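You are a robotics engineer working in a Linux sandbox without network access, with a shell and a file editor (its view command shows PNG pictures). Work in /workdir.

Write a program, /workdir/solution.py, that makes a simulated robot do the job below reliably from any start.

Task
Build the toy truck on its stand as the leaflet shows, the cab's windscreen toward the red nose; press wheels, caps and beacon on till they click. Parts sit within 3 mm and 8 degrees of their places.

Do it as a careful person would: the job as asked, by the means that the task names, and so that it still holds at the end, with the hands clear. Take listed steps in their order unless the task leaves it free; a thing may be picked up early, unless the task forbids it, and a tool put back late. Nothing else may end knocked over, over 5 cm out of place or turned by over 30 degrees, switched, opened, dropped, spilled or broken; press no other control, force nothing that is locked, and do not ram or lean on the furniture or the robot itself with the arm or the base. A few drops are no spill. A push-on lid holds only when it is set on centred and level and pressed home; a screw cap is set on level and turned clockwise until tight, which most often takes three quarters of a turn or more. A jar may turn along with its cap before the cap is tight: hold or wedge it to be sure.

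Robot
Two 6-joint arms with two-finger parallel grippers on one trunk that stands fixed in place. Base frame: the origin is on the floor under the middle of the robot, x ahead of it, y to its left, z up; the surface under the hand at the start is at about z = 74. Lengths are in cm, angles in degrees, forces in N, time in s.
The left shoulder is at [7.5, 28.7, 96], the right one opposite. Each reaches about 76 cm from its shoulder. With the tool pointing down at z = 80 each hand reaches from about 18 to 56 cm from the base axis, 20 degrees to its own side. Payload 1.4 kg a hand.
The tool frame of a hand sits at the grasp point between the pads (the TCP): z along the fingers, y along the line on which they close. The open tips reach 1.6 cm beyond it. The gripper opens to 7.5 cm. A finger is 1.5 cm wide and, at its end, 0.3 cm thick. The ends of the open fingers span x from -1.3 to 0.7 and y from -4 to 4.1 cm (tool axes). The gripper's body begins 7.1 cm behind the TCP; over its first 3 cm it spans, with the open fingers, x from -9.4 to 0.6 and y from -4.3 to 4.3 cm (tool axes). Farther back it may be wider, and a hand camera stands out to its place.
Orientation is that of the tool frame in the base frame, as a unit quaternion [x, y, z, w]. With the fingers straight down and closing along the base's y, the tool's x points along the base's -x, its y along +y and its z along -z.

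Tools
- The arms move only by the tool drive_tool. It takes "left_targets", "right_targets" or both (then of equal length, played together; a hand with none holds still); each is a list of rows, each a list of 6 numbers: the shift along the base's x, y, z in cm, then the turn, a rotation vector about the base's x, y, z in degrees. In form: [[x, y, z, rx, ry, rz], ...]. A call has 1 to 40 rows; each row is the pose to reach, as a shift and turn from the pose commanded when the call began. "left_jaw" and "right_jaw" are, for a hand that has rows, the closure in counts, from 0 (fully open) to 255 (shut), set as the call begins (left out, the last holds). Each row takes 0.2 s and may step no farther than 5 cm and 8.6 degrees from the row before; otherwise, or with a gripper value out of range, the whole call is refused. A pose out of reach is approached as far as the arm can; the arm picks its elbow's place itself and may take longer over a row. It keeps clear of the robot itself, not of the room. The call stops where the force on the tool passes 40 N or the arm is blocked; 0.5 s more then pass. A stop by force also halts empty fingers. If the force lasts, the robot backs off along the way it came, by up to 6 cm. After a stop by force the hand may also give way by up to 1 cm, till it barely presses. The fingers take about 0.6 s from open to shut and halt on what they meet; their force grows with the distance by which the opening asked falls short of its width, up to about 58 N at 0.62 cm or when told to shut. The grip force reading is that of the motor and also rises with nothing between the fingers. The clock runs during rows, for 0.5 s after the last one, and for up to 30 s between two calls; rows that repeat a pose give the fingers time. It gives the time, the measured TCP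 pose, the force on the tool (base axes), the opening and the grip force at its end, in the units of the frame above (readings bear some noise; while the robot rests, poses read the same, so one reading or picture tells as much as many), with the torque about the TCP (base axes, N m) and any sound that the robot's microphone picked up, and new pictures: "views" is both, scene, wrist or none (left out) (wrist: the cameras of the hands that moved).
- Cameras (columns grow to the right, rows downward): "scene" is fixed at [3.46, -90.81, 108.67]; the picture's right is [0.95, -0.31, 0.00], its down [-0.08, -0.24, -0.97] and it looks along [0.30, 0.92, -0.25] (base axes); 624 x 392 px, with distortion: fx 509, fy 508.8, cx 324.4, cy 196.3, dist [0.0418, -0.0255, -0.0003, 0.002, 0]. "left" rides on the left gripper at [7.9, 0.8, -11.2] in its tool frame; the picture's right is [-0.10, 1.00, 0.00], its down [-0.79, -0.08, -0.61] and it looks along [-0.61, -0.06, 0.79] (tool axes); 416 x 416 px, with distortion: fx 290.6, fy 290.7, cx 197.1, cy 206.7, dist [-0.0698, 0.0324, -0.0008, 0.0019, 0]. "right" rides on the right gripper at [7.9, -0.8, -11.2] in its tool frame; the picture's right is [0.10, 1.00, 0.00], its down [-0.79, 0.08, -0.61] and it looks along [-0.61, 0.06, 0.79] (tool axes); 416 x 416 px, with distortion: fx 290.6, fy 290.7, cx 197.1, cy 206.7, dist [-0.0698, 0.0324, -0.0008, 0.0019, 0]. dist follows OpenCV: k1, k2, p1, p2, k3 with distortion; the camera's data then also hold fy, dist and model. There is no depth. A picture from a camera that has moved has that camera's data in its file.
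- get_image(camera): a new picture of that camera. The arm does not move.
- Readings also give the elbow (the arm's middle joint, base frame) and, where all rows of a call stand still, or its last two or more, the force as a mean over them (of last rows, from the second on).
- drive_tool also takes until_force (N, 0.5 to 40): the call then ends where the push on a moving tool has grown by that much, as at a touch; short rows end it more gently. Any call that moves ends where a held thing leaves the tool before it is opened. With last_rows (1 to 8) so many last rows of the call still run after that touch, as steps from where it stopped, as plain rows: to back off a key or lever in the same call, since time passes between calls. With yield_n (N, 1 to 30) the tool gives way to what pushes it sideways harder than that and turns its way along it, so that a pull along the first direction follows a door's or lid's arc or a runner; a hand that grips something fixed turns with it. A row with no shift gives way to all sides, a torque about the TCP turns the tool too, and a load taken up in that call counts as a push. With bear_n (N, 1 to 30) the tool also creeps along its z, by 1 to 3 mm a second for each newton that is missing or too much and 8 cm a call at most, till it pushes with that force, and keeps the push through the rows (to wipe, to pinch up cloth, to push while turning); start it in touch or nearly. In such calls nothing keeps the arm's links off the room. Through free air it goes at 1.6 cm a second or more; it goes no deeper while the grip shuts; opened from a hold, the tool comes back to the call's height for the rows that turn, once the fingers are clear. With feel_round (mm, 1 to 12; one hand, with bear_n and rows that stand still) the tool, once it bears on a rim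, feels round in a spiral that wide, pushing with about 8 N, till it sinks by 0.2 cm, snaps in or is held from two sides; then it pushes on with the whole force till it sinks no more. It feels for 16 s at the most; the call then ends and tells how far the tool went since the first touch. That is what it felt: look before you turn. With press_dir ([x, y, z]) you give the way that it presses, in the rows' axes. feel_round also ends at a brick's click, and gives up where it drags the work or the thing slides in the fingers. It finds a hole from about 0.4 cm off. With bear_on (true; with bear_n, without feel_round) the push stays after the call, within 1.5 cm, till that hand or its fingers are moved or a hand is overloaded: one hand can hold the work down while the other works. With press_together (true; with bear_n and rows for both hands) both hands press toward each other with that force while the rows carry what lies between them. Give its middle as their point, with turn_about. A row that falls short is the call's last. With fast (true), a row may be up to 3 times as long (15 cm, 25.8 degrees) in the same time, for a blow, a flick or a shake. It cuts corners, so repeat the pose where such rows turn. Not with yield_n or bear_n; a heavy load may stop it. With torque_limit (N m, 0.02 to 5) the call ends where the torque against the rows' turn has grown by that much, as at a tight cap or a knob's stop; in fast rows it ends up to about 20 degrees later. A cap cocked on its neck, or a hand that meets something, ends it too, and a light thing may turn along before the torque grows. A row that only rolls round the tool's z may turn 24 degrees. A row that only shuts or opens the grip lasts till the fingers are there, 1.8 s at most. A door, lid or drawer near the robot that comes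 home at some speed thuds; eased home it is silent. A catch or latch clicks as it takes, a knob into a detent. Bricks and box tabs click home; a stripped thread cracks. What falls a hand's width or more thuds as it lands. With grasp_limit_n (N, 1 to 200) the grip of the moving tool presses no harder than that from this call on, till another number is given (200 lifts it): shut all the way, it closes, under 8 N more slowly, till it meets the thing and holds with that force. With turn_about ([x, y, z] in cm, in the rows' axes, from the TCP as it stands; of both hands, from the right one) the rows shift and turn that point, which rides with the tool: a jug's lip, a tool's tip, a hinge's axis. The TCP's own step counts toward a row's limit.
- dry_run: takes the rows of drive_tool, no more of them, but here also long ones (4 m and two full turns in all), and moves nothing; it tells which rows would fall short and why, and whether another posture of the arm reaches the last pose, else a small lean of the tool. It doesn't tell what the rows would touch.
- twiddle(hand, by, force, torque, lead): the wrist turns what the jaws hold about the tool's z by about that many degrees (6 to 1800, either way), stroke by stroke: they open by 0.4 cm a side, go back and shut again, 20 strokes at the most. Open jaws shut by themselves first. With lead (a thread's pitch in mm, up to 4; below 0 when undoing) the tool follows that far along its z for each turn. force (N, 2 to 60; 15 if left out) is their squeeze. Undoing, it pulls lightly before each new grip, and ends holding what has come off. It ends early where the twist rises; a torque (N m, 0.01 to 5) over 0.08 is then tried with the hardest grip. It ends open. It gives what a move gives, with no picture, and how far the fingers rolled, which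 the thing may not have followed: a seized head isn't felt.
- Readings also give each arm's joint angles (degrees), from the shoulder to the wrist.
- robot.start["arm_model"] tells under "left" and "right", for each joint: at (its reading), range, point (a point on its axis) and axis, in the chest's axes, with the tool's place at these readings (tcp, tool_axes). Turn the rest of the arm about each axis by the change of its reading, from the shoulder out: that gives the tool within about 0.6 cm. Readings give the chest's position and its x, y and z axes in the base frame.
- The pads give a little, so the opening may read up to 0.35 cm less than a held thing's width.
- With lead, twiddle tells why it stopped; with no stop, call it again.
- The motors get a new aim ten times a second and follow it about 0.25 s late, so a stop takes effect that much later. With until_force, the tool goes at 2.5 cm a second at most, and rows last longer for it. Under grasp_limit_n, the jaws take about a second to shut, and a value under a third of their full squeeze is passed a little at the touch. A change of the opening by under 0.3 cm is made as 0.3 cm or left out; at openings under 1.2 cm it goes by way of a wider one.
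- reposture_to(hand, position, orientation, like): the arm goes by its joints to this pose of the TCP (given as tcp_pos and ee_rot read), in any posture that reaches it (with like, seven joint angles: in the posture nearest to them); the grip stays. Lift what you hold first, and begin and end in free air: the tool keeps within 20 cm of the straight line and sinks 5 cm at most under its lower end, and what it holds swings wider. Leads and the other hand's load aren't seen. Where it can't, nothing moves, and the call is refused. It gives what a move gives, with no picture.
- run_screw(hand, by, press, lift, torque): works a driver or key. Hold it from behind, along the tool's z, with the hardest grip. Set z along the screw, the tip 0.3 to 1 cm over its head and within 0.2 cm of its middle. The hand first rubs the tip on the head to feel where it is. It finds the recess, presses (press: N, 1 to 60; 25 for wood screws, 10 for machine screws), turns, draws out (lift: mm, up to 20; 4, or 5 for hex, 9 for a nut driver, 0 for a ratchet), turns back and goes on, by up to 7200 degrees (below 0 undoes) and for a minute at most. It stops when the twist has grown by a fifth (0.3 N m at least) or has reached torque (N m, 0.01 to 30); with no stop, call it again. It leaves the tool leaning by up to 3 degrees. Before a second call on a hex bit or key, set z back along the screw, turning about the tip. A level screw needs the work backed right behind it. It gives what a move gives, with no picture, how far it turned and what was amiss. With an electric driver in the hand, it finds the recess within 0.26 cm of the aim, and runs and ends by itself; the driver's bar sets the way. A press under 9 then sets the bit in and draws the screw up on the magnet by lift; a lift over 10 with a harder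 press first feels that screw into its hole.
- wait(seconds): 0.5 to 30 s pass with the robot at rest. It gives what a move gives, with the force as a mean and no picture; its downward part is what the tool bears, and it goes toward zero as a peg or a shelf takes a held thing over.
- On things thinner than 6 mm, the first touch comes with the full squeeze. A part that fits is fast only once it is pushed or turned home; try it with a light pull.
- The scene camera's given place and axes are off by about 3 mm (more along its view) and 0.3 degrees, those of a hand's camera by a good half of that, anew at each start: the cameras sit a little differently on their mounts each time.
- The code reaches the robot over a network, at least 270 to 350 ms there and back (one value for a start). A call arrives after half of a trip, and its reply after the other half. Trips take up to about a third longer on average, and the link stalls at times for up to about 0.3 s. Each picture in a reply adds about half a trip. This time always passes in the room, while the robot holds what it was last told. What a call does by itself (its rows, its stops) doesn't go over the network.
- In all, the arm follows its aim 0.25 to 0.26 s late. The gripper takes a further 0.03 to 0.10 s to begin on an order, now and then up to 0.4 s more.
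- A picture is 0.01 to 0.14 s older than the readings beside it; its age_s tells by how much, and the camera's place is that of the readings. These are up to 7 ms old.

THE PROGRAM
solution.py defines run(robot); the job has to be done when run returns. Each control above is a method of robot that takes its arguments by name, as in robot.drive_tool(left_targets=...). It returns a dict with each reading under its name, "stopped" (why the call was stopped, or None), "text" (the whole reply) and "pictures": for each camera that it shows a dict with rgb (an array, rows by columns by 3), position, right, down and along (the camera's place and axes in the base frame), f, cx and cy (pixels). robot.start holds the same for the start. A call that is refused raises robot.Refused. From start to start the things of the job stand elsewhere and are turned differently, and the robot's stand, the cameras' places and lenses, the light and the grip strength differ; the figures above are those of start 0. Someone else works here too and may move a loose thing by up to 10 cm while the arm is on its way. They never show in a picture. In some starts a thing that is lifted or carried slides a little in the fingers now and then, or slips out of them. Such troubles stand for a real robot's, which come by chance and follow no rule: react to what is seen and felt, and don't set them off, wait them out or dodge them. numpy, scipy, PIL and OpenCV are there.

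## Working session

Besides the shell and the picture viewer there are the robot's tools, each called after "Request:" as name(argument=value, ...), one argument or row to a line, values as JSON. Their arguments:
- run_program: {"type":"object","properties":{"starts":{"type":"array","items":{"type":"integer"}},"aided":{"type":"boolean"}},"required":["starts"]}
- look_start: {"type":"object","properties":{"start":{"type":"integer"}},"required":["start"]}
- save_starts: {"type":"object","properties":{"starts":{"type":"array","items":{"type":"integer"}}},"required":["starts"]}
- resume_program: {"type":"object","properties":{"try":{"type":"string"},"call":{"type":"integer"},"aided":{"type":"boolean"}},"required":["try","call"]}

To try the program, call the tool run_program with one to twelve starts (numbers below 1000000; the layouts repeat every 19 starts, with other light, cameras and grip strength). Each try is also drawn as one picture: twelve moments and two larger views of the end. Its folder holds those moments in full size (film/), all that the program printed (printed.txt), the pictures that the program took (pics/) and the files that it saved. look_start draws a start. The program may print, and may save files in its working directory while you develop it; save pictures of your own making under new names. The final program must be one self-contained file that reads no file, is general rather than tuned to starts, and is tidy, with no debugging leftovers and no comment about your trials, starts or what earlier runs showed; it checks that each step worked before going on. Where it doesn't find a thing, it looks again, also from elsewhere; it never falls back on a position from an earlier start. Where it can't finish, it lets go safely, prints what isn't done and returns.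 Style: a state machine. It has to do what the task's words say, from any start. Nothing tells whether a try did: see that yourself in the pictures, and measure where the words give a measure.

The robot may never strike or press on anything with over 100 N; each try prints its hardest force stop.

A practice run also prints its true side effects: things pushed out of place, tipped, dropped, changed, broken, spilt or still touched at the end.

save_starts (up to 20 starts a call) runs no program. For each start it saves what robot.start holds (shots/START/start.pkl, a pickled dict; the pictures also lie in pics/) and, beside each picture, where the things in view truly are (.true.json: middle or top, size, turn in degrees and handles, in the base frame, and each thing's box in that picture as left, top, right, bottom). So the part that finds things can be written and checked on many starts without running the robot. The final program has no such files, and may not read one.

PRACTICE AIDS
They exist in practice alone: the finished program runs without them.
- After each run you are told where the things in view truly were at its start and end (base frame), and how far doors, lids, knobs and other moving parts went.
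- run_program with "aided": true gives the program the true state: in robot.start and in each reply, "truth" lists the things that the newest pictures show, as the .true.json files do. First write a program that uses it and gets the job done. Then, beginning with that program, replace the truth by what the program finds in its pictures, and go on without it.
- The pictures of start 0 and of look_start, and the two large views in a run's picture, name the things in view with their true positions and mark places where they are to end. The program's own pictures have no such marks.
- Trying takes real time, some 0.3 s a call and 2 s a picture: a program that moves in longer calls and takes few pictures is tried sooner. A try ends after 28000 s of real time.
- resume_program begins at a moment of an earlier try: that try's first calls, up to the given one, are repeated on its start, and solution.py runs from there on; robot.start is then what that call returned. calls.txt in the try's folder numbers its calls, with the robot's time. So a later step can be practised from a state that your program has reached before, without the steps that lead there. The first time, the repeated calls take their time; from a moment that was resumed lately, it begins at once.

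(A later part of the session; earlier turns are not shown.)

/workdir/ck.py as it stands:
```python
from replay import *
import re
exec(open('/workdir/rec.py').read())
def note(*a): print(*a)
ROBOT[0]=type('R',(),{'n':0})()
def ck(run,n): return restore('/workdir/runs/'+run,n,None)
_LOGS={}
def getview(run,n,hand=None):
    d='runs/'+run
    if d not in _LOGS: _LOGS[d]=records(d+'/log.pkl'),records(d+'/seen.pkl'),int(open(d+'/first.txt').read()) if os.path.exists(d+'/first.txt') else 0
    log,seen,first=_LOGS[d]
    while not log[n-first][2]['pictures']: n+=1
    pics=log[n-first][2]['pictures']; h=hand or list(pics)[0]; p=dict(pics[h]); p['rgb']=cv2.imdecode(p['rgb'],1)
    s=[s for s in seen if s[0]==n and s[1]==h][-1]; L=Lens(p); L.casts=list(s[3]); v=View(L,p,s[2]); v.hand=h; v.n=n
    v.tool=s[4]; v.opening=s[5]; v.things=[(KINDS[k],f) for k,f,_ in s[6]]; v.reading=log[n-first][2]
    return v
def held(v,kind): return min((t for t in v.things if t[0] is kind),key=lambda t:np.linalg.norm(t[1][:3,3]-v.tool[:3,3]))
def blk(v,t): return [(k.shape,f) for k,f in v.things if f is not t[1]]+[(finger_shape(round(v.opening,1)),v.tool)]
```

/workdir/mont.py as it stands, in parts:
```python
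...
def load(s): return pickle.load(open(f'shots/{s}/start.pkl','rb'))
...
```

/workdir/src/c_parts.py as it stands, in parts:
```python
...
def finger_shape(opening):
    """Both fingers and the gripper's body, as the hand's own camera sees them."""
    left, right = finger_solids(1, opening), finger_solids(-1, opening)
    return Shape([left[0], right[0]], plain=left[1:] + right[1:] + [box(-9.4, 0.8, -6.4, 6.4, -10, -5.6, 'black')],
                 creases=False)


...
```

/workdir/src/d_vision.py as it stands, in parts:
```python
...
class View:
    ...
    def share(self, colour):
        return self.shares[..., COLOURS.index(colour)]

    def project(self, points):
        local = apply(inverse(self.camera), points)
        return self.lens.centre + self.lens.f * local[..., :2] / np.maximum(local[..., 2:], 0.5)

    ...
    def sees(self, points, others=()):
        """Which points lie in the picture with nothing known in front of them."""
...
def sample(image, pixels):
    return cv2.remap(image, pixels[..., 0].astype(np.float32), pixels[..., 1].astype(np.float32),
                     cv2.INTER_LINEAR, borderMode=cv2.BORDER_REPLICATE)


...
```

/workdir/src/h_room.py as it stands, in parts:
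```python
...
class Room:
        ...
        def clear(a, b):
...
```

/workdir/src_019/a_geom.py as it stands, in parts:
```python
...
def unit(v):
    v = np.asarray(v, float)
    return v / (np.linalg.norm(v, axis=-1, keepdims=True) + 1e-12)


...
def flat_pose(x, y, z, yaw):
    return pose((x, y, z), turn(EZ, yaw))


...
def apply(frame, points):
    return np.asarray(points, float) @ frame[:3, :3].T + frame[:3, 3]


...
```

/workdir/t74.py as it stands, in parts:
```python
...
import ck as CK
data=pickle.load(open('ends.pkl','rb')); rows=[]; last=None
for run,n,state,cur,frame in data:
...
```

View /workdir/v/a.png

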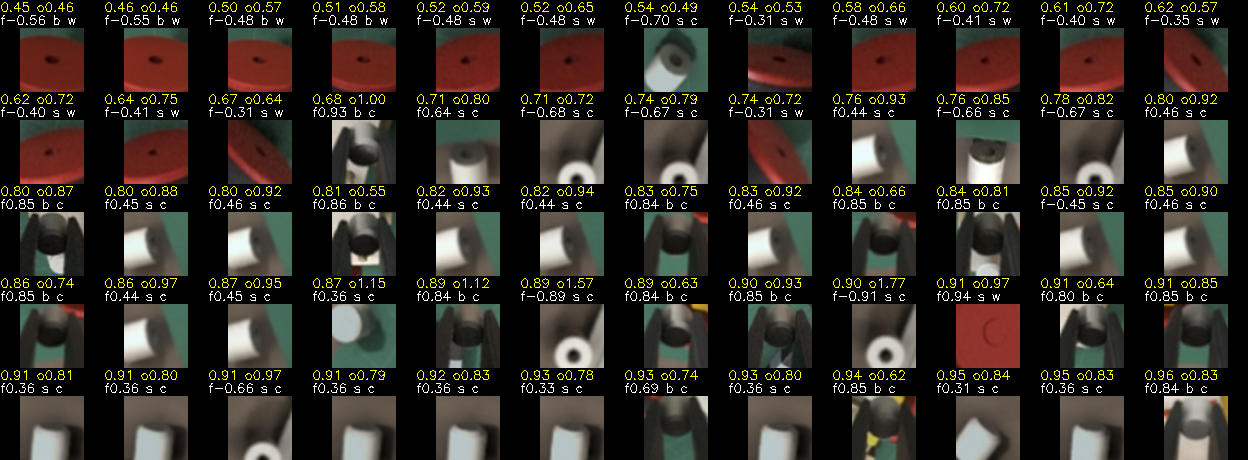

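```bash
cd /workdir; export OMP_NUM_THREADS=1 OPENBLAS_NUM_THREADS=1; sed -n 14,34p src/d_vision.py; cat > t75.py <<'E'
from ck import *
import ck as CK
data=pickle.load(open('ends.pkl','rb')); last=None
W=np.array([(2.0,y,0.8,1,0,0) for y in (-1.2,0,1.2)]+[(x,2.3*s,0.8,0,s,0) for s in (1,-1) for x in (0.55,0.85,1.15)],float)
for run,n,state,cur,frame in data:
    if cur!='cab': continue
    if run!=last: CK._LOGS.clear(); last=run
    v=getview(run,n); others=[(k.shape,f) for k,f in v.things if np.linalg.norm(f[:3,3]-frame[:3,3])>1e-6]+[(finger_shape(round(v.opening,1)),v.tool)]
    out=[]
    for F in (frame,frame@flat_pose(0,0,0,np.pi)):
        p=apply(F,W[:,:3]); fac=(unit(v.camera[:3,3]-p)*(W[:,3:]@F[:3,:3].T)).sum(axis=1); ok=(fac>0.2)&v.sees(p,others)
        out.append((sample(v.share('orange'),v.project(p)[None])[0][ok].round(1).tolist(),fac[ok].round(1).tolist()[::3]))
    print(run[:3],run[9:],n,state[0],str(out).replace('0000000','').replace(' ','')[:170] if 0 else [([round(x,1) for x in a],b) for a,b in out])
E
time python3 t75.py | cut -c1-150
```

```text
def colour_shares(rgb):
    """For balanced colours, how far each pixel belongs to each of COLOURS (0 to 1)."""
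    a, b = chroma(rgb)
    light = rgb.mean(axis=-1)
    lit = ramp(rgb.max(axis=-1), 22, 40)
    neutral = ramp(np.hypot(a - 0.01, b), 0.2, 0.1)
    shares = {
        'any': np.ones_like(a),
        'mat': ramp(a, -0.12, -0.26) * ramp(b, -0.42, -0.32) * ramp(b, 0.12, 0.0),
        'wood': ramp(a, -0.16, -0.02) * ramp(a, 0.42, 0.3) * ramp(b, -0.14, -0.22) * ramp(b, -0.7, -0.55) * lit,
        'red': ramp(a, 0.3, 0.5) * ramp(b + 0.15 * a, -0.36, -0.2) * lit,
        'orange': ramp(a, 0.24, 0.38) * ramp(b + 0.15 * a, -0.2, -0.36) * lit,
        'yellow': ramp(b, -0.45, -0.65) * ramp(a, -0.2, -0.05) * ramp(a, 0.42, 0.3) * lit,
        'blue': ramp(b, 0.1, 0.28) * ramp(a, -0.03, -0.16),
        'green': ramp(b, -0.27, -0.4) * ramp(a, -0.25, -0.42) * lit,
        'white': neutral * ramp(light, 45, 80),
        'bright': neutral * ramp(light, 90, 115),
        'grey': ramp(np.hypot(a + 0.05, b), 0.26, 0.14) * ramp(light, 25, 45),
        'black': ramp(np.hypot(a, b), 0.34, 0.18) * ramp(light, 100, 75),
    }
    return np.stack([shares[name] for name in COLOURS], axis=-1).astype(np.float32)
019 1 518 s [([0.0, 0.0, 0.0], [0.3]), ([1.0, 1.0, 1.0], [0.3])]
019 1 526 s [([0.9, 0.0, 0.0], [0.3]), ([1.0, 1.0, 1.0, 1.0], [0.2, 0.4])]
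019 1 533 s [([0.0, 0.0, 0.0], [0.3]), ([1.0, 1.0, 1.0], [0.4])]
019 1 534 s [([], []), ([1.0, 1.0, 1.0], [0.3])]
019 1 535 s [([1.0, 1.0, 0.0], [0.3]), ([1.0, 1.0, 1.0], [0.3])]
019 1 538 s [([0.0, 0.0, 1.0, 1.0, 1.0], [0.3, 0.8]), ([1.0, 1.0, 1.0], [0.8])]
019 1 539 s [([1.0, 1.0, 1.0], [0.9]), ([1.0, 1.0, 1.0], [0.9])]
019 1 542 s [([0.0, 0.0, 1.0, 1.0, 1.0], [0.3, 0.8]), ([1.0, 1.0, 1.0], [0.8])]
019 1 543 s [([1.0, 1.0, 1.0], [0.9]), ([1.0, 1.0, 1.0], [0.9])]
019 1 546 s [([0.0, 0.0, 1.0, 1.0, 1.0], [0.3, 0.8]), ([1.0, 1.0, 1.0], [0.8])]
019 1 547 s [([], []), ([1.0, 1.0, 1.0], [0.9])]
019 1 548 s [([0.0, 0.0, 0.0], [0.3]), ([0.4, 0.0, 0.7, 1.0, 1.0, 1.0], [0.8, 0.3])]
019 1 551 s [([1.0, 1.0, 1.0], [0.8]), ([0.0, 0.0, 1.0, 1.0, 1.0], [0.3, 0.8])]
019 1 552 s [([1.0, 1.0, 1.0], [0.9]), ([1.0, 1.0, 1.0], [0.9])]
019 1 555 s [([1.0, 1.0, 1.0], [0.8]), ([0.0, 0.0, 1.0, 1.0, 1.0], [0.3, 0.8])]
019 1 556 s [([1.0, 1.0, 1.0], [0.9]), ([1.0, 1.0, 1.0], [0.9])]
019 1 559 s [([1.0, 0.0, 0.0], [0.8]), ([1.0, 1.0, 1.0], [0.8])]
019 1 560 s [([1.0, 0.0, 0.0], [0.9]), ([1.0, 1.0, 1.0, 1.0, 1.0, 1.0], [0.3, 0.9])]
019 1 563 s [([0.0, 0.0, 1.0, 1.0, 1.0], [0.3, 0.8]), ([1.0, 1.0, 1.0], [0.8])]
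019 1 564 s [([], []), ([1.0, 1.0, 0.0], [0.8])]
019 1 565 s [([0.8], [0.3]), ([0.0, 0.0, 0.0, 0.5, 0.5, 0.8], [0.9, 0.3])]
019 1 589 s [([1.0, 1.0, 0.0, 1.0, 1.0, 1.0], [0.4, 0.9]), ([1.0, 1.0, 1.0], [0.8])]
019 1 590 s [([1.0, 1.0, 1.0], [0.9]), ([1.0, 1.0, 1.0], [0.9])]
019 1 593 s [([0.0, 0.0, 1.0, 1.0, 1.0], [0.3, 0.8]), ([1.0, 1.0, 1.0], [0.8])]
019 1 594 s [([1.0, 1.0, 1.0], [0.9]), ([1.0, 1.0, 1.0], [0.9])]
019 1 597 s [([1.0, 0.0, 0.0], [0.8]), ([1.0, 1.0, 1.0], [0.8])]
019 1 598 s [([1.0, 0.0, 0.0], [0.9]), ([1.0, 1.0, 1.0, 1.0, 1.0, 1.0], [0.3, 0.9])]
019 1 601 s [([1.0, 1.0, 0.0, 1.0, 1.0, 1.0], [0.4, 0.9]), ([1.0, 1.0, 1.0], [0.8])]
019 1 602 s [([1.0, 1.0, 1.0], [0.9]), ([1.0, 1.0, 1.0], [0.9])]
019 1 603 s [([0.0, 1.0, 0.0, 0.0, 0.0], [0.4, 0.9]), ([0.0, 0.0, 0.0], [0.8])]
019 1 604 s [([0.9, 0.9, 0.9], [0.9]), ([0.0, 0.0, 1.0, 0.9, 0.9], [0.3, 0.9])]
019 1 607 s [([1.0, 1.0, 0.0, 1.0, 1.0, 1.0], [0.4, 0.9]), ([1.0, 1.0, 1.0], [0.8])]
019 1 608 s [([1.0, 1.0, 1.0], [0.9]), ([1.0, 1.0, 1.0], [0.9])]
019 1 611 s [([0.0, 0.0, 1.0, 1.0, 1.0], [0.3, 0.8]), ([1.0, 1.0, 1.0], [0.8])]
019 1 612 s [([1.0, 1.0, 1.0], [0.9]), ([1.0, 1.0, 1.0], [0.9])]
019 1 615 s [([0.0, 0.0, 1.0, 1.0, 1.0], [0.3, 0.8]), ([1.0, 1.0, 1.0], [0.8])]
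019 1 616 s [([1.0, 1.0, 1.0], [0.9]), ([1.0, 1.0, 1.0], [0.9])]
019 1 619 s [([0.0, 0.0, 1.0, 1.0, 1.0], [0.3, 0.8]), ([1.0, 1.0, 1.0], [0.8])]
019 1 620 s [([1.0, 1.0, 1.0], [0.9]), ([1.0, 1.0, 1.0], [0.9])]
019 1 623 s [([0.0, 0.0, 1.0, 1.0, 1.0], [0.3, 0.8]), ([1.0, 1.0, 1.0], [0.8])]
019 1 624 s [([1.0, 1.0, 1.0], [0.9]), ([1.0, 1.0, 1.0], [0.9])]
019 1 625 s [([0.0, 1.0, 0.0, 0.0, 0.0], [0.4, 0.9]), ([0.0, 0.0, 0.0], [0.8])]
019 1 626 s [([0.9, 1.0, 1.0], [0.9]), ([0.0, 0.0, 1.0, 1.0, 1.0], [0.3, 0.9])]
019 1 627 s [([0.0, 1.0, 1.0, 1.0, 1.0, 1.0], [0.4, 0.8]), ([1.0, 1.0, 0.0], [0.8])]
019 1 630 s [([1.0, 1.0, 0.0, 1.0, 1.0, 1.0], [0.4, 0.9]), ([1.0, 1.0, 1.0], [0.8])]
019 1 631 s [([], []), ([1.0, 1.0, 0.0], [0.8])]
019 1 632 s [([0.4], [0.3]), ([0.0, 0.0, 0.0, 0.2, 0.1, 0.2], [0.9, 0.3])]
019 11 838 s [([0.0, 0.0, 0.0], [0.2]), ([1.0, 1.0, 1.0, 1.0, 1.0, 1.0], [0.2, 0.2])]
019 11 845 s [([], []), ([1.0, 1.0, 1.0], [0.2])]
019 11 846 s [([], []), ([1.0, 1.0, 1.0], [0.3])]
019 17 632 s [([], []), ([1.0, 1.0, 1.0], [0.4])]
019 17 640 s [([], []), ([0.5, 0.9, 1.0], [0.4])]
019 17 642 s [([], []), ([0.7, 0.9, 1.0], [0.3])]
019 17 643 s [([0.0, 0.0, 0.0], [0.4]), ([1.0, 1.0, 1.0], [0.4])]
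019 17 644 s [([0.6, 0.0, 0.0], [0.3]), ([1.0, 1.0, 1.0], [0.3])]
019 17 648 s [([], []), ([1.0, 0.2, 1.0], [0.8])]
019 17 649 s [([], []), ([1.0, 1.0, 1.0], [0.9])]
019 17 650 s [([1.0, 1.0, 1.0], [0.2]), ([1.0, 1.0, 1.0, 0.1, 0.0, 0.0], [0.9, 0.2])]
019 17 652 s [([], []), ([1.0, 0.6, 1.0], [0.8])]
019 17 654 s [([], []), ([1.0, 0.7, 1.0], [0.8])]
019 17 656 s [([], []), ([1.0, 0.9, 1.0], [0.8])]
019 17 658 s [([], []), ([1.0, 0.8, 1.0], [0.8])]
019 17 660 s [([], []), ([1.0, 0.7, 1.0], [0.8])]
019 17 662 s [([], []), ([1.0, 0.9, 1.0], [0.8])]
019 17 664 s [([], []), ([1.0, 0.6, 1.0], [0.8])]
019 17 666 s [([], []), ([1.0, 0.6, 1.0], [0.8])]
019 17 668 s [([], []), ([1.0, 0.7, 1.0], [0.8])]
019 2 492 s [([1.0, 1.0, 1.0], [0.2]), ([0.0, 0.0, 0.0, 0.0, 0.0, 0.0], [0.2, 0.2])]
019 2 500 s [([], []), ([1.0, 1.0, 0.0], [0.3])]
019 2 501 s [([], []), ([1.0, 1.0, 1.0], [0.8])]
019 2 502 s [([1.0, 1.0, 1.0], [0.3]), ([1.0, 1.0, 1.0, 1.0, 1.0, 1.0], [0.9, 0.3])]
019 2 509 s [([0.0, 0.0, 0.0], [0.3]), ([1.0, 1.0, 1.0, 0.2, 0.7, 0.9], [0.8, 0.4])]
019 2 511 s [([0.0, 0.0, 0.0], [0.3]), ([1.0, 1.0, 1.0, 0.4, 0.7, 1.0], [0.8, 0.4])]
019 2 513 s [([0.0, 0.0, 0.0], [0.3]), ([1.0, 1.0, 1.0, 0.7, 1.0, 1.0], [0.8, 0.4])]
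019 2 515 s [([0.0, 0.0, 0.0], [0.3]), ([1.0, 1.0, 1.0, 0.7, 1.0, 1.0], [0.8, 0.3])]
019 2 517 s [([0.0, 0.0, 0.0], [0.3]), ([1.0, 1.0, 1.0, 0.8, 1.0, 1.0], [0.8, 0.3])]
019 2 519 s [([0.0, 0.0], [0.3]), ([1.0, 1.0, 1.0, 1.0, 1.0, 1.0], [0.8, 0.3])]
019 2 521 s [([0.0, 0.0], [0.3]), ([1.0, 1.0, 1.0, 1.0, 1.0, 1.0], [0.8, 0.3])]
019 2 523 s [([0.0, 0.0], [0.3]), ([1.0, 1.0, 1.0, 0.9, 1.0, 1.0], [0.8, 0.3])]
019 2 525 s [([0.0, 0.0], [0.3]), ([1.0, 1.0, 1.0, 1.0, 1.0, 1.0], [0.8, 0.3])]
019 2 527 s [([0.0, 0.0], [0.3]), ([1.0, 1.0, 1.0, 0.9, 1.0, 1.0], [0.8, 0.3])]
019 2 529 s [([0.0, 0.0], [0.3]), ([1.0, 1.0, 1.0, 0.9, 1.0, 1.0], [0.8, 0.3])]
019 2 531 s [([0.0, 0.0], [0.3]), ([1.0, 1.0, 1.0, 1.0, 1.0, 1.0], [0.8, 0.3])]
019 2 533 s [([0.0, 0.0], [0.3]), ([1.0, 1.0, 1.0, 1.0, 1.0, 1.0], [0.8, 0.3])]
019 2 535 s [([0.0, 0.0], [0.3]), ([1.0, 1.0, 1.0, 1.0, 1.0, 1.0], [0.8, 0.3])]
019 2 537 s [([0.0, 0.0], [0.3]), ([1.0, 1.0, 1.0, 1.0, 1.0, 1.0], [0.8, 0.3])]
019 2 539 s [([0.0, 0.0], [0.3]), ([1.0, 1.0, 1.0, 1.0, 1.0, 1.0], [0.8, 0.3])]
019 2 541 s [([0.0, 0.0], [0.3]), ([1.0, 1.0, 1.0, 1.0, 1.0, 1.0], [0.8, 0.3])]
019 2 543 s [([0.0, 0.0], [0.3]), ([1.0, 1.0, 1.0, 1.0, 1.0, 1.0], [0.8, 0.3])]
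019 2 545 s [([0.0, 0.0], [0.3]), ([1.0, 1.0, 1.0, 1.0, 1.0, 1.0], [0.8, 0.3])]
019 2 547 s [([0.0, 0.0], [0.3]), ([1.0, 1.0, 1.0, 1.0, 1.0, 1.0], [0.8, 0.3])]
019 2 549 s [([0.0, 0.0], [0.3]), ([1.0, 1.0, 1.0, 1.0, 1.0, 1.0], [0.8, 0.3])]
019 2 551 s [([0.0, 0.0], [0.3]), ([1.0, 1.0, 1.0, 1.0, 1.0, 1.0], [0.8, 0.3])]
019 2 553 s [([0.0, 0.0], [0.3]), ([1.0, 1.0, 1.0, 1.0, 1.0, 1.0], [0.8, 0.3])]
019 2 555 s [([0.0, 0.0], [0.3]), ([1.0, 1.0, 1.0, 1.0, 1.0, 1.0], [0.8, 0.3])]
019 2 557 s [([0.0, 0.0], [0.3]), ([1.0, 1.0, 1.0, 1.0, 1.0, 1.0], [0.8, 0.3])]
019 2 559 s [([0.0, 0.0], [0.3]), ([1.0, 1.0, 1.0, 1.0, 1.0, 1.0], [0.8, 0.3])]
019 2 561 s [([0.0, 0.0], [0.3]), ([1.0, 1.0, 1.0, 1.0, 1.0, 1.0], [0.8, 0.3])]
019 2 563 s [([0.0, 0.0], [0.3]), ([1.0, 1.0, 1.0, 1.0, 1.0, 1.0], [0.8, 0.3])]
019 2 565 s [([0.0, 0.0], [0.3]), ([1.0, 1.0, 1.0, 1.0, 1.0, 1.0], [0.8, 0.3])]
019 2 567 s [([0.0, 0.0], [0.3]), ([1.0, 1.0, 1.0, 1.0, 1.0, 1.0], [0.8, 0.3])]
019 2 569 s [([0.0, 0.0], [0.3]), ([1.0, 1.0, 1.0, 1.0, 1.0, 1.0], [0.8, 0.3])]
019 3 471 s [([1.0, 1.0, 1.0], [0.2]), ([0.0, 0.0, 0.0, 0.0, 0.0, 0.0], [0.2, 0.2])]
019 3 472 s [([0.0, 0.0, 0.0], [0.3]), ([1.0, 1.0, 1.0, 1.0], [0.2, 0.3])]
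019 3 479 s [([0.0, 0.0, 0.0, 0.0, 0.0, 0.0], [0.2, 0.3]), ([1.0, 1.0, 1.0], [0.3])]
019 3 486 s [([0.0, 0.0, 1.0, 0.0, 0.0, 0.0], [0.2, 0.3]), ([0.0, 0.0, 0.0], [0.3])]
019 3 487 s [([1.0, 1.0, 1.0], [0.8]), ([1.0, 1.0, 1.0], [0.8])]
019 3 488 s [([0.1, 1.0, 0.0, 1.0, 1.0, 1.0], [0.3, 0.9]), ([1.0, 1.0, 1.0], [0.9])]
019 3 495 s [([0.0, 1.0, 1.0, 1.0], [0.2, 0.8]), ([1.0, 1.0, 1.0], [0.8])]
019 3 502 s [([1.0, 1.0, 1.0], [0.9]), ([1.0, 1.0, 1.0], [0.9])]
019 3 509 s [([1.0, 1.0, 1.0], [0.9]), ([1.0, 1.0, 1.0], [0.8])]
019 3 510 s [([1.0, 1.0, 1.0], [0.8]), ([1.0, 1.0, 1.0], [0.8])]
019 3 517 s [([0.0, 0.0, 0.0, 1.0, 1.0, 1.0], [0.2, 0.8]), ([1.0, 1.0, 1.0], [0.8])]
019 3 518 s [([1.0, 1.0, 1.0], [0.8]), ([1.0, 1.0, 1.0], [0.8])]
019 3 525 s [([0.0, 1.0, 1.0, 0.1], [0.2, 0.9]), ([1.0, 1.0, 1.0], [0.8])]
019 3 532 s [([1.0, 1.0, 0.0], [0.8]), ([1.0, 1.0, 1.0], [0.8])]
019 3 539 s [([0.0, 1.0, 1.0, 1.0], [0.2, 0.8]), ([1.0, 1.0, 1.0], [0.8])]
019 3 540 s [([1.0, 1.0, 1.0], [0.8]), ([1.0, 1.0, 1.0], [0.8])]
019 3 547 s [([0.0, 0.0, 0.0, 1.0, 1.0, 1.0], [0.2, 0.8]), ([1.0, 1.0, 1.0], [0.8])]
019 3 548 s [([1.0, 1.0, 1.0], [0.8]), ([1.0, 1.0, 1.0], [0.8])]
019 3 555 s [([0.0, 0.0, 1.0, 1.0, 0.0], [0.2, 0.8]), ([1.0, 1.0, 1.0], [0.8])]
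020 11 484 s [([0.0, 0.0, 0.0], [0.2]), ([1.0, 1.0, 1.0, 1.0, 1.0, 1.0], [0.2, 0.2])]
020 11 496 s [([0.0, 0.0, 0.0], [0.4]), ([1.0, 1.0, 1.0], [0.4])]
020 11 504 b [([], []), ([], [])]
020 12 486 s [([0.0, 0.0, 0.0], [0.4]), ([], [])]
020 12 493 b [([0.0, 0.0, 0.0], [0.6]), ([], [])]
020 13 502 s [([0.0, 0.0, 0.0], [0.4]), ([1.0, 1.0, 1.0], [0.4])]
020 13 509 b [([0.0, 0.0, 0.0], [0.7]), ([1.0, 1.0, 1.0], [0.7])]
020 14 603 s [([0.0, 0.0, 0.0], [0.3]), ([1.0, 1.0, 1.0, 1.0, 1.0], [0.2, 0.3])]
020 14 610 b [([0.0, 0.0, 0.0], [0.5]), ([1.0, 1.0, 1.0], [0.5])]
020 14 617 s [([0.0, 0.0, 0.0], [0.5]), ([1.0, 1.0, 1.0], [0.5])]
020 14 624 b [([0.0, 0.0, 0.0], [0.5]), ([1.0, 1.0, 1.0], [0.5])]
020 3 431 s [([0.0, 0.0, 0.0, 0.0, 0.0, 0.0], [0.2, 0.2]), ([1.0, 1.0], [0.2])]
020 3 439 b [([0.0, 0.0, 0.0], [0.5]), ([], [])]
020 4 628 s [([], []), ([0.0, 0.0, 0.0], [0.5])]
020 4 635 b [([1.0, 1.0, 1.0], [0.5]), ([0.0, 0.0, 0.0], [0.5])]
020 5 534 s [([0.0, 0.0, 0.0], [0.3]), ([], [])]
020 5 541 b [([0.0, 0.0, 0.0], [0.8]), ([1.0, 1.0, 1.0], [0.8])]
real	0m11.264s
user	0m10.539s
sys	0m0.515s
```

```bash
cd /workdir && wc -l src/*.py && cat src/k_job.py
```

```text
   110 src/a_geom.py
   151 src/b_shapes.py
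   200 src/c_parts.py
   382 src/d_vision.py
    81 src/e_arm.py
   173 src/f_belief.py
   504 src/g_scene.py
   195 src/h_room.py
   232 src/i_hand.py
   378 src/j_plan.py
   507 src/k_job.py
  2913 total

# ---------------------------------------------------------------- the job

class Job:
    """A state machine: each state is a method that gives the next one, and a setback leads to recover."""

    SURVEY = [(13, -15), (15, 3), (31, 6), (29, -14), (44, -13), (44, 5)]
    SEARCH = [(0, 0), (0, -9), (-7, 3), (7, 3), (-7, -3), (7, -3)]
    PECKS = [(0, 0), (0, 0), (0, -1), (0, 1), (1, 0), (-1, 0)]
    PATIENCE = 12

    def __init__(self, robot):
        self.scene = Scene(robot.start)
        self.hands = {name: Hand(robot, self.scene, name) for name in SIDES}
        self.hand = self.hands['right']
        self.steps, self.tour = [], []
        self.failures = self.sweeps = self.clicks = self.follows = 0
        self.seats = self.seat = self.thing = self.move = self.spin = self.first_sight = None
        for hand in self.hands.values():
            hand.take(robot.start)
            self.scene.check_fingers(hand.view)

    def run(self, state):
        while state:
            try:
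                state = state()
            except Setback as setback:
                print('Setback: %s.' % setback)
                self.failures += 1
                state = self.recover if self.failures < self.PATIENCE + 3 else self.finish

    # ------------------------------------------------------------ helpers

    def use(self, name):
        """Makes one hand the working one and parks the other."""
        for hand in self.hands.values():
            if hand.name != name:
                self.hand = hand
                hand.park()
        self.hand = self.hands[name]
        return self.hand

    def nearer(self, point):
        """The hand to look at a point with: the working one, unless the point is far on the other side."""
        side = self.hand.side * (1 if self.hand.side * point[1] > -8 else -1)
        return self.use('left' if side > 0 else 'right')

    def wanted(self):
        """The kinds of which not all parts are known."""
        return [kind for kind in LOOSE_KINDS if sum(thing.sure for thing in self.scene.of_kind(kind)) < kind.count]

    def reach(self):
        """How far off the mat parts are looked for."""
        return 9 + 6 * self.sweeps

    def glance(self, point, distance, steepness, azimuth=None, kinds=None, keen=False):
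        view = self.hand.look_at(point, distance, steepness * DEG, None if azimuth is None else azimuth * DEG)
        if view:
            self.scene.check_fingers(view)
            if not self.scene.leaflet:
                self.scene.find_leaflet(view)
            self.scene.discover(view, self.wanted() if kinds is None else kinds, self.reach(), keen)
        return view

    def bearing(self, point):
        """The direction, in degrees, from the working arm's shoulder to a point."""
        return np.arctan2(point[1] - self.hand.side * SHOULDER[1], point[0] - SHOULDER[0]) / DEG

    def loose(self):
        return [thing for thing in self.scene.of_kind(self.seats[0].kind) if not thing.fitted]

    def aim(self, frame):
        """The tool's pose at which the held part has this pose; a round one may spin to suit the planned grasp."""
        grip = self.hand.grip
        if self.thing.kind.spun:
            planned = inverse(self.move.grasp)
            grip = pose(grip[:3, 3], swing(planned[:3, 2], grip[:3, 2]) @ planned[:3, :3])
        return frame @ inverse(grip)

    def before(self, short, offset=0.0):
        """The tool's pose with the held part this far short of its seat."""
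        return self.aim(shifted(self.seat.pose(short, self.move.lean) @ self.spin, offset))

    def slipped_out(self):
        return self.hand.opening < self.move.width - 0.45

    def watch_load(self):
        """Follows the held part in the last picture, in case it has slid in the fingers."""
        hand = self.hand
        if self.slipped_out():
            raise Setback('the %s slipped out of the fingers' % self.thing)
        fit = hand.view.fits.get(self.thing)
        if fit and fit.expected > 8 and (fit.quality + fit.match < 1.3 or fit.surprise > 12):
            lever = carry(fit.frame[:3, 3] - apply(hand.tool, EZ))
            slide = lever @ spread([0.1, 0.01, 0.4], [1, 10, 1], axes_from(hand.tool[:3, 1], -EZ)) @ lever.T
            if self.scene.relocate(hand.view, self.thing, slide, self.first_sight):
                self.first_sight = hand.view

    def watch_base(self):
        """Makes sure in the last picture that the thing which is to take the part is still in its own seat."""
        base, view = self.seat.base, self.hand.view
        fit = view.fits.get(base.thing)
        if base.kind in (MOTOR, CAB) and fit and fit.expected > 20 and fit.quality < 0.35:
            moved = self.scene.relocate(view, base.thing, spread(0.3, 12))
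            if not base.holds(self.scene.frame(base.thing)) or not moved and fit.quality < 0.2:
                base.done = False
                raise Setback('the %s may have left its place' % base.thing)

    def allow_slip(self):
        self.scene.belief.loosen(self.thing, spread([0.02, 0.002, 0.02], [0.1, 0.7, 0.1]))

    def let_go(self, parent, doubt, frame=None):
        """Opens the fingers and lifts the hand; the part is expected to stay, or to settle in the given pose."""
        hand, belief = self.hand, self.scene.belief
        belief.hand_over(self.thing, parent)
        if frame is not None:
            belief.put(self.thing, inverse(self.scene.frame(parent)) @ frame, np.zeros((6, 6)), parent)
        belief.loosen(self.thing, doubt)
        hand.load = None
        hand.jaws(min(self.move.width + 0.6, OPEN))
        hand.rise(look=True)

    def vacate(self, seat):
        """Takes a seat, and all that rests on its part, to be empty again."""
        for other in sum(self.steps, []):
            if other.base is seat and other.thing:
                self.vacate(other)
        self.scene.belief.hand_over(seat.thing, None)
        seat.thing.fitted = seat.thing.sure = seat.done = False
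        seat.thing = None

    def verdict(self, seat):
        """Whether the last picture shows a part in its seat; None if it cannot tell. A white cap shows by hiding its post."""
        scene, view, thing = self.scene, self.hand.view, seat.thing
        if seat.kind is CAP:
            bare = scene.shows_post(view, apply(seat.pose(), (0, 0, 0.1)), thing)
            return None if bare is None else not bare
        if thing in view.fits and not seat.kind.spun:
            scene.relocate(view, thing, spread(0.3, 10))
        fit, share = view.fits.get(thing), scene.filling(view, thing, seat.pose())
        if share is not None and share < 0.1:
            return False
        if fit and fit.support > 6 and fit.quality + fit.match > 0.85:
            return seat.holds(scene.frame(thing))
        if seat.kind.spun:
            return True if share is not None and share > (0.25 if seat.kind is SPACER else 0.6) else None
        return False if fit and fit.expected > 20 and fit.quality + fit.match < 0.6 else None

    def sits(self, seat):
        """Looks, from more than one side if need be, whether a part is in its seat; None if no picture tells."""
        against = 0
        for azimuth in (None, 50, -50, 0):
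            if azimuth is not None or seat.thing is not self.thing:
                point = self.scene.frame(seat.thing)[:3, 3]
                self.nearer(point)
                self.scene.belief.loosen(seat.thing, spread(0.05, 1.5))
                if not self.glance(point, 17, 60, self.bearing(point) + (azimuth or 0), []):
                    continue
            verdict = self.verdict(seat)
            if verdict:
                return True
            against += verdict is not None
            if against > 1:
                break
        return False if against else None

    def dropped_in(self, seat):
        """Whether a round part that has gone missing has ended in this seat after all."""
        seat.thing = self.scene.add(seat.kind, seat.frame, spread(0.1, 3), seat.base.thing)
        seat.thing.fitted, seat.clicked, seat.presses = True, False, 0
        found = False
        try:
            found = self.sits(seat)
        finally:
            if not found:
                self.scene.remove(seat.thing)
                seat.thing = None
        return found

    # ------------------------------------------------------------ finding things

    def find_chassis(self):
        for name, point in (('right', (45, -3)), ('left', (50, 3)), ('right', (38, -10)), ('left', (40, 8))):
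            view = self.use(name).look_at(np.r_[point, CHASSIS_LEVEL], 36, 68 * DEG, 0)
            if view and self.scene.find_chassis(view):
                self.steps = leaflet_steps(self.scene)
                self.tour = list(self.first_tour())
                return self.survey
        return self.finish

    def first_tour(self):
        """Each hand looks at the chassis from several sides, which calibrates it, and then over its half of the table."""
        for name in ('right', 'left'):
            side = SIDES[name]
            for distance, steepness, azimuth in ((28, 68, -20), (22, 50, -60), (22, 45, 10), (20, 70, -90)):
                yield name, ON_STAND[:3, 3], distance, steepness, side * azimuth, []
            yield name, ON_RESTS[:3, 3], 26, 75, 0
            for along, across in self.SURVEY:
                yield name, (-side * along, across, 0), 27, 72, 0

    def survey(self):
        """Takes the pictures of the first tour, and then looks again where a part that is still missing showed in part."""
        scene = self.scene
        while self.tour:
            name, point, *sight = self.tour.pop(0)
            self.use(name)
            self.glance(apply(scene.frame(scene.mat), point), *sight)
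        while self.follows < 10:
            self.follows += 1
            hint = scene.take_hint([kind for kind in LOOSE_KINDS if len(scene.of_kind(kind)) < kind.count], self.reach())
            if hint:
                self.nearer(hint[1])
                self.glance(hint[1], 24, 70, self.bearing(hint[1]))
        return self.choose

    def choose(self):
        """Takes up the first step of the leaflet that is not done."""
        if self.tour:
            return self.survey
        self.seats = next(filter(None, ([seat for seat in step if not seat.done] for step in self.steps)), None)
        if not self.seats or self.failures >= self.PATIENCE:
            return self.finish
        for seat in self.seats:
            if seat.thing:
                self.seat, self.thing = seat, None
                return self.check
        if not self.loose():
            return self.search
        self.thing = max(self.loose(), key=lambda thing: thing.quality + 0.1 * min(thing.sightings, 3) - 0.3 * thing.troubles)
        return self.study

    def search(self):
        """Looks for a missing part: first where there was a sign of one, then all over the table."""
        scene, kind = self.scene, self.seats[0].kind
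        hint = scene.take_hint([kind], self.reach())
        if not hint and kind.spun and not self.sweeps and any(self.dropped_in(seat) for seat in self.seats):
            return self.choose
        if hint:
            views = [(hint[1], 24, 0), (hint[1], 19, 60), (hint[1], 19, -60)]
        else:
            offset = np.array(self.SEARCH[self.sweeps % len(self.SEARCH)])
            views = [(apply(scene.frame(scene.mat), (*(offset + (-side * along, across)), 0)), 24, (50, -50, 0)[self.sweeps % 3])
                     for side in (self.hand.side, -self.hand.side) for along, across in [(0, -12), (5, 8)] + self.SURVEY]
            self.sweeps += 1
            self.failures += 2
        for point, distance, azimuth in views:
            self.nearer(point)
            self.glance(point, distance, 70, self.bearing(point) + azimuth, [kind], keen=bool(hint))
            if self.loose():
                break
        return self.choose

    def study(self):
        """Looks closely at the part till two pictures agree on it and, if it has a hole, on which end that is."""
        scene, thing = self.scene, self.thing
        self.nearer(scene.frame(thing)[:3, 3])
        agreed = 0
        for azimuth in (-40, 40, -90, 90, 0):
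            frame = scene.frame(thing)
            bearing, steepness = self.bearing(frame[:3, 3]) + azimuth, 62
            if thing.kind in HOLLOW and not thing.ends_known and abs(frame[2, 2]) < 0.6 and azimuth:
                along = np.arctan2(frame[1, 2], frame[0, 2]) / DEG
                bearing, steepness = bearing + (along - bearing + 90) % 180 - 90, 45
            view = self.glance(frame[:3, 3], 19, steepness, bearing)
            if thing not in scene.things:
                return self.choose
            if view and scene.review(view, thing):
                agreed += 1
                if thing.kind in HOLLOW and not thing.ends_known:
                    scene.check_ends(view, thing)
                if thing.kind not in HOLLOW or thing.ends_known or agreed > 2:
                    thing.sure = True
                    scene.settle(thing)
                    return self.plan
            if thing.misses > 1:
                break
        scene.forget(thing)
        raise Setback('the %s is not to be seen clearly' % thing)

    def plan(self):
        self.move = Planner(self.scene, self.thing, self.seats, self.failures).plan()
        if not self.move:
            self.thing.troubles += 1
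            raise Setback('no way to take the %s' % self.thing)
        self.seat = self.move.seat
        return self.pick

    # ------------------------------------------------------------ carrying

    def pick(self):
        scene, thing, move = self.scene, self.thing, self.move
        scene.belief.values[thing] = scene.belief.values[thing] @ inverse(scene.frame(thing)) @ move.source
        hand = self.use(move.hand)
        up = upward(move.source @ move.grasp)
        hand.hover(shifted(scene.frame(thing) @ move.grasp, 3.5 * up), look=True, opening=move.opening)
        if thing not in scene.things:
            return self.choose
        thing.doubted = thing.misses > 0 and not thing.doubted
        if thing.doubted:
            return self.study
        hand.take_slack(-up)
        hand.approach(shifted(scene.frame(thing) @ move.grasp, 1.3 * up), -up, 2.0, look=True)
        if thing not in scene.things:
            raise Setback('the %s is gone' % thing)
        hand.approach(scene.frame(thing) @ move.grasp, -up, 1.3)
        hand.shut(thing.kind.grip)
        if not -0.45 < hand.opening - move.width < 0.2:
            hand.jaws(move.opening)
            thing.troubles += 1
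            scene.belief.loosen(thing, spread(0.5, 15))
            raise Setback('the fingers missed the %s' % thing)
        scene.grasp(hand.name, thing, move.grasp[:3, 1])
        hand.load = thing
        thing.carries += 1
        self.failures += thing.carries > 4
        self.first_sight = hand.look()
        hand.rise(look=True)
        self.watch_load()
        return self.bring if move.seat else self.put_down

    def put_down(self):
        """Sets the part down on the mat, to take it again in a better way."""
        hand, target = self.hand, self.move.target
        self.allow_slip()
        hand.hover(self.aim(shifted(target, 2 * EZ)), look=True)
        self.watch_load()
        hand.take_slack(-EZ)
        hand.advance(self.aim(target), 0.5)
        self.let_go(None, spread(0.2, 10))
        return self.study if self.thing in self.scene.things else self.choose

    def bring(self):
        """Carries the part to a point above the mouth of its seat."""
        hand, seat = self.hand, self.seat
        self.spin = inverse(seat.pose(seat.short, self.move.lean)) @ self.move.target
        self.allow_slip()
        hand.hover(shifted(self.before(seat.stroke + 1.0), seat.lift * EZ), look=True)
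        self.watch_load()
        self.watch_base()
        hand.take_slack(seat.inward)
        return self.insert

    def line_up(self, offset):
        """Brings the part up to the mouth, again and again, till the pictures show it in line."""
        hand, seat, shape = self.hand, self.seat, self.thing.shape
        doubts = 0
        for attempt in range(7):
            hand.approach(self.before(seat.stroke + 0.3, offset), seat.inward, sway=0.2, look=True)
            self.watch_load()
            self.watch_base()
            error = twist_between(hand.tool, self.before(seat.stroke + 0.3, offset))
            points = apply(self.scene.frame(self.thing), -shape.half[2:, None] * EZ if self.thing.kind.spun else shape.corners)
            misses = np.cross(error[:3] + np.cross(error[3:], points - hand.tool[:3, 3]), seat.inward)
            placed = hand.view.anchored or hand.sees(self.scene.chassis)
            if placed and np.linalg.norm(misses, axis=1).max() < 0.04 + 0.004 * shape.radius + 0.012 * attempt:
                return
            doubts += not placed or attempt > 0 and error[:3] @ seat.inward > 0.25
            if doubts > 1:
                break
        raise Setback('the %s does not line up with its place' % self.thing)

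    def slides_in(self, offset):
        """Pushes the part in by stages, so lightly that it stops at what it meets. Tells whether it went all the way."""
        hand, seat, scene = self.hand, self.seat, self.scene
        home = seat.pose()[:3, 3]
        for stage in seat.stages:
            self.allow_touch()
            hand.advance(self.before(stage, offset), look=True)
            place = scene.frame(self.thing)[:3, 3]
            left = max((home - place) @ seat.inward, (seat.pose()[:3, 3] - place) @ seat.inward)
            aside = np.linalg.norm(np.cross(place - seat.pose()[:3, 3], seat.inward))
            if left > max(stage, seat.short) + 0.28 or aside > 0.4 or self.slipped_out():
                return False
        return True

    def allow_touch(self):
        """Allows for the light things of the truck to give way to a touch."""
        self.scene.jostle(0.5)
        if self.seat.kind is WHEEL:
            self.scene.belief.loosen(self.seat.base.thing, spread([0.03, 0.07, 0.02], [2.5, 0.2, 0.7]))

    def insert(self):
        """Lines the part up and slides it in; where it is held up, it backs off and tries a little aside."""
        hand, seat = self.hand, self.seat
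        self.clicks = hand.clicks
        for peck in self.PECKS:
            offset = self.scene.frame(seat.base.thing)[:3, :2] @ peck * 0.08
            self.line_up(offset)
            if self.slides_in(offset):
                if seat.kind in (CAP, BEACON):
                    self.push_home(self.before(0.1, offset), hand.grip[:3, 3])
                return self.release
            hand.advance(self.before(seat.stroke + 0.6, offset), 0.5)
            self.allow_touch()
            self.allow_slip()
        raise Setback('the %s does not go in' % self.thing)

    def release(self):
        seat, thing = self.seat, self.thing
        seat.thing, thing.fitted = thing, True
        seat.clicked, seat.presses = self.hand.clicks > self.clicks, 0
        self.allow_touch()
        short = seat.short if seat.push_fit and not seat.clicked else 0
        self.let_go(seat.base.thing, spread(0.04, 1) if seat.clicked else spread(0.1, 3), seat.pose(short) @ self.spin)
        return self.check

    def check(self):
        """Makes sure by sight that the part sits in its seat."""
        seat = self.seat
        if self.sits(seat) is False:
            if seat.clicked and seat.base.base and self.sits(seat.base) is False:
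                seat = seat.base
            self.vacate(seat)
            raise Setback('the %s does not sit in its place' % seat.kind)
        self.thing = seat.thing
        self.watch_base()
        if seat.push_fit and not seat.clicked and (seat.presses < 2 or seat.left(self.scene.frame(seat.thing)) > 0.1):
            return self.squeeze if seat.kind is WHEEL else self.press
        seat.done, self.failures, self.sweeps = True, 0, 0
        return self.choose

    # ------------------------------------------------------------ pressing home

    def come_down(self, poses, opening, without):
        """Brings a hand to just above the best of these poses, and gives that pose as the last picture has it."""
        scene, base = self.scene, self.seat.base.thing
        name, tool = best_pose(scene, poses, opening, without, self.hand.name)
        local, up = inverse(scene.frame(base)) @ tool, upward(tool) if opening else EZ
        hand = self.use(name)
        hand.hover(shifted(tool, 3 * up), look=True, opening=opening)
        self.watch_base()
        hand.take_slack(-up)
        hand.approach(shifted(scene.frame(base) @ local, 1.2 * up), -up, 1.8, look=True)
        return scene.frame(base) @ local

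    def squeeze(self):
        """Presses a wheel onto its axle between the fingers, so that nothing pushes on the truck."""
        seat = self.seat
        tool = self.come_down(squeezing_poses(seat), 5.2, [seat.thing, seat.base.thing])
        hand = self.hand
        hand.approach(tool, -upward(tool), 1.2)
        self.clicks = hand.clicks
        hand.shut()
        hand.jaws(5.0)
        return self.pressed()

    def press(self):
        """Presses a cap or the beacon down with the shut fingertips."""
        tool = self.come_down(pressing_poses(self.seat), 0, [self.seat.thing])
        hand = self.hand
        hand.approach(shifted(tool, 0.4 * EZ), -EZ, 0.8)
        self.clicks = hand.clicks
        hand.advance(tool)
        self.push_home(shifted(tool, -0.1 * EZ), FINGERTIPS)
        return self.pressed()

    def push_home(self, tool, point):
        """Pushes down at a point of the hand, and then harder, till there is a click."""
        for force in (18, 28):
            if self.hand.clicks == self.clicks:
                self.hand.push(tool, point, -force * EZ)

    def pressed(self):
        seat, clicked = self.seat, self.hand.clicks > self.clicks
        seat.clicked, seat.presses = clicked, seat.presses + 1
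        self.allow_touch()
        if clicked:
            self.scene.belief.put(seat.thing, seat.frame, spread(0.04, 1), seat.base.thing)
        self.hand.rise(look=True)
        if not clicked:
            raise Setback('the %s did not click' % self.thing)
        return self.check

    # ------------------------------------------------------------ setbacks and the end

    def recover(self):
        """Backs off, and gets the hand empty: a held part goes back to where it was taken."""
        hand, scene = self.hand, self.scene
        if hand.load and self.slipped_out():
            scene.forget(hand.load)
            hand.load = None
        if hand.tool[2, 3] < CRUISE + 4:
            hand.rise(2.8)
        if not hand.load:
            return self.choose if self.steps else self.find_chassis
        self.thing.troubles += 1
        self.move.target = shifted(self.move.source, 0.1 * EZ)
        return self.put_down

    def finish(self):
        """Takes the hands away, and tells what is not done."""
        for step in self.steps:
            if not all(seat.done for seat in step):
                print('Not done: %d of %d, %s.' % (sum(not seat.done for seat in step), len(step), step[0].kind))
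        if not self.steps:
            print('Not done: the chassis was not found.')
        for hand in sorted(self.hands.values(), key=lambda hand: hand is not self.hand):
            with suppress(Setback):
                if hand.load:
                    hand.set_down()
            for _ in range(3):
                with suppress(Setback):
                    hand.park()
                    break
                with suppress(Setback):
                    hand.rise()
        return None
```

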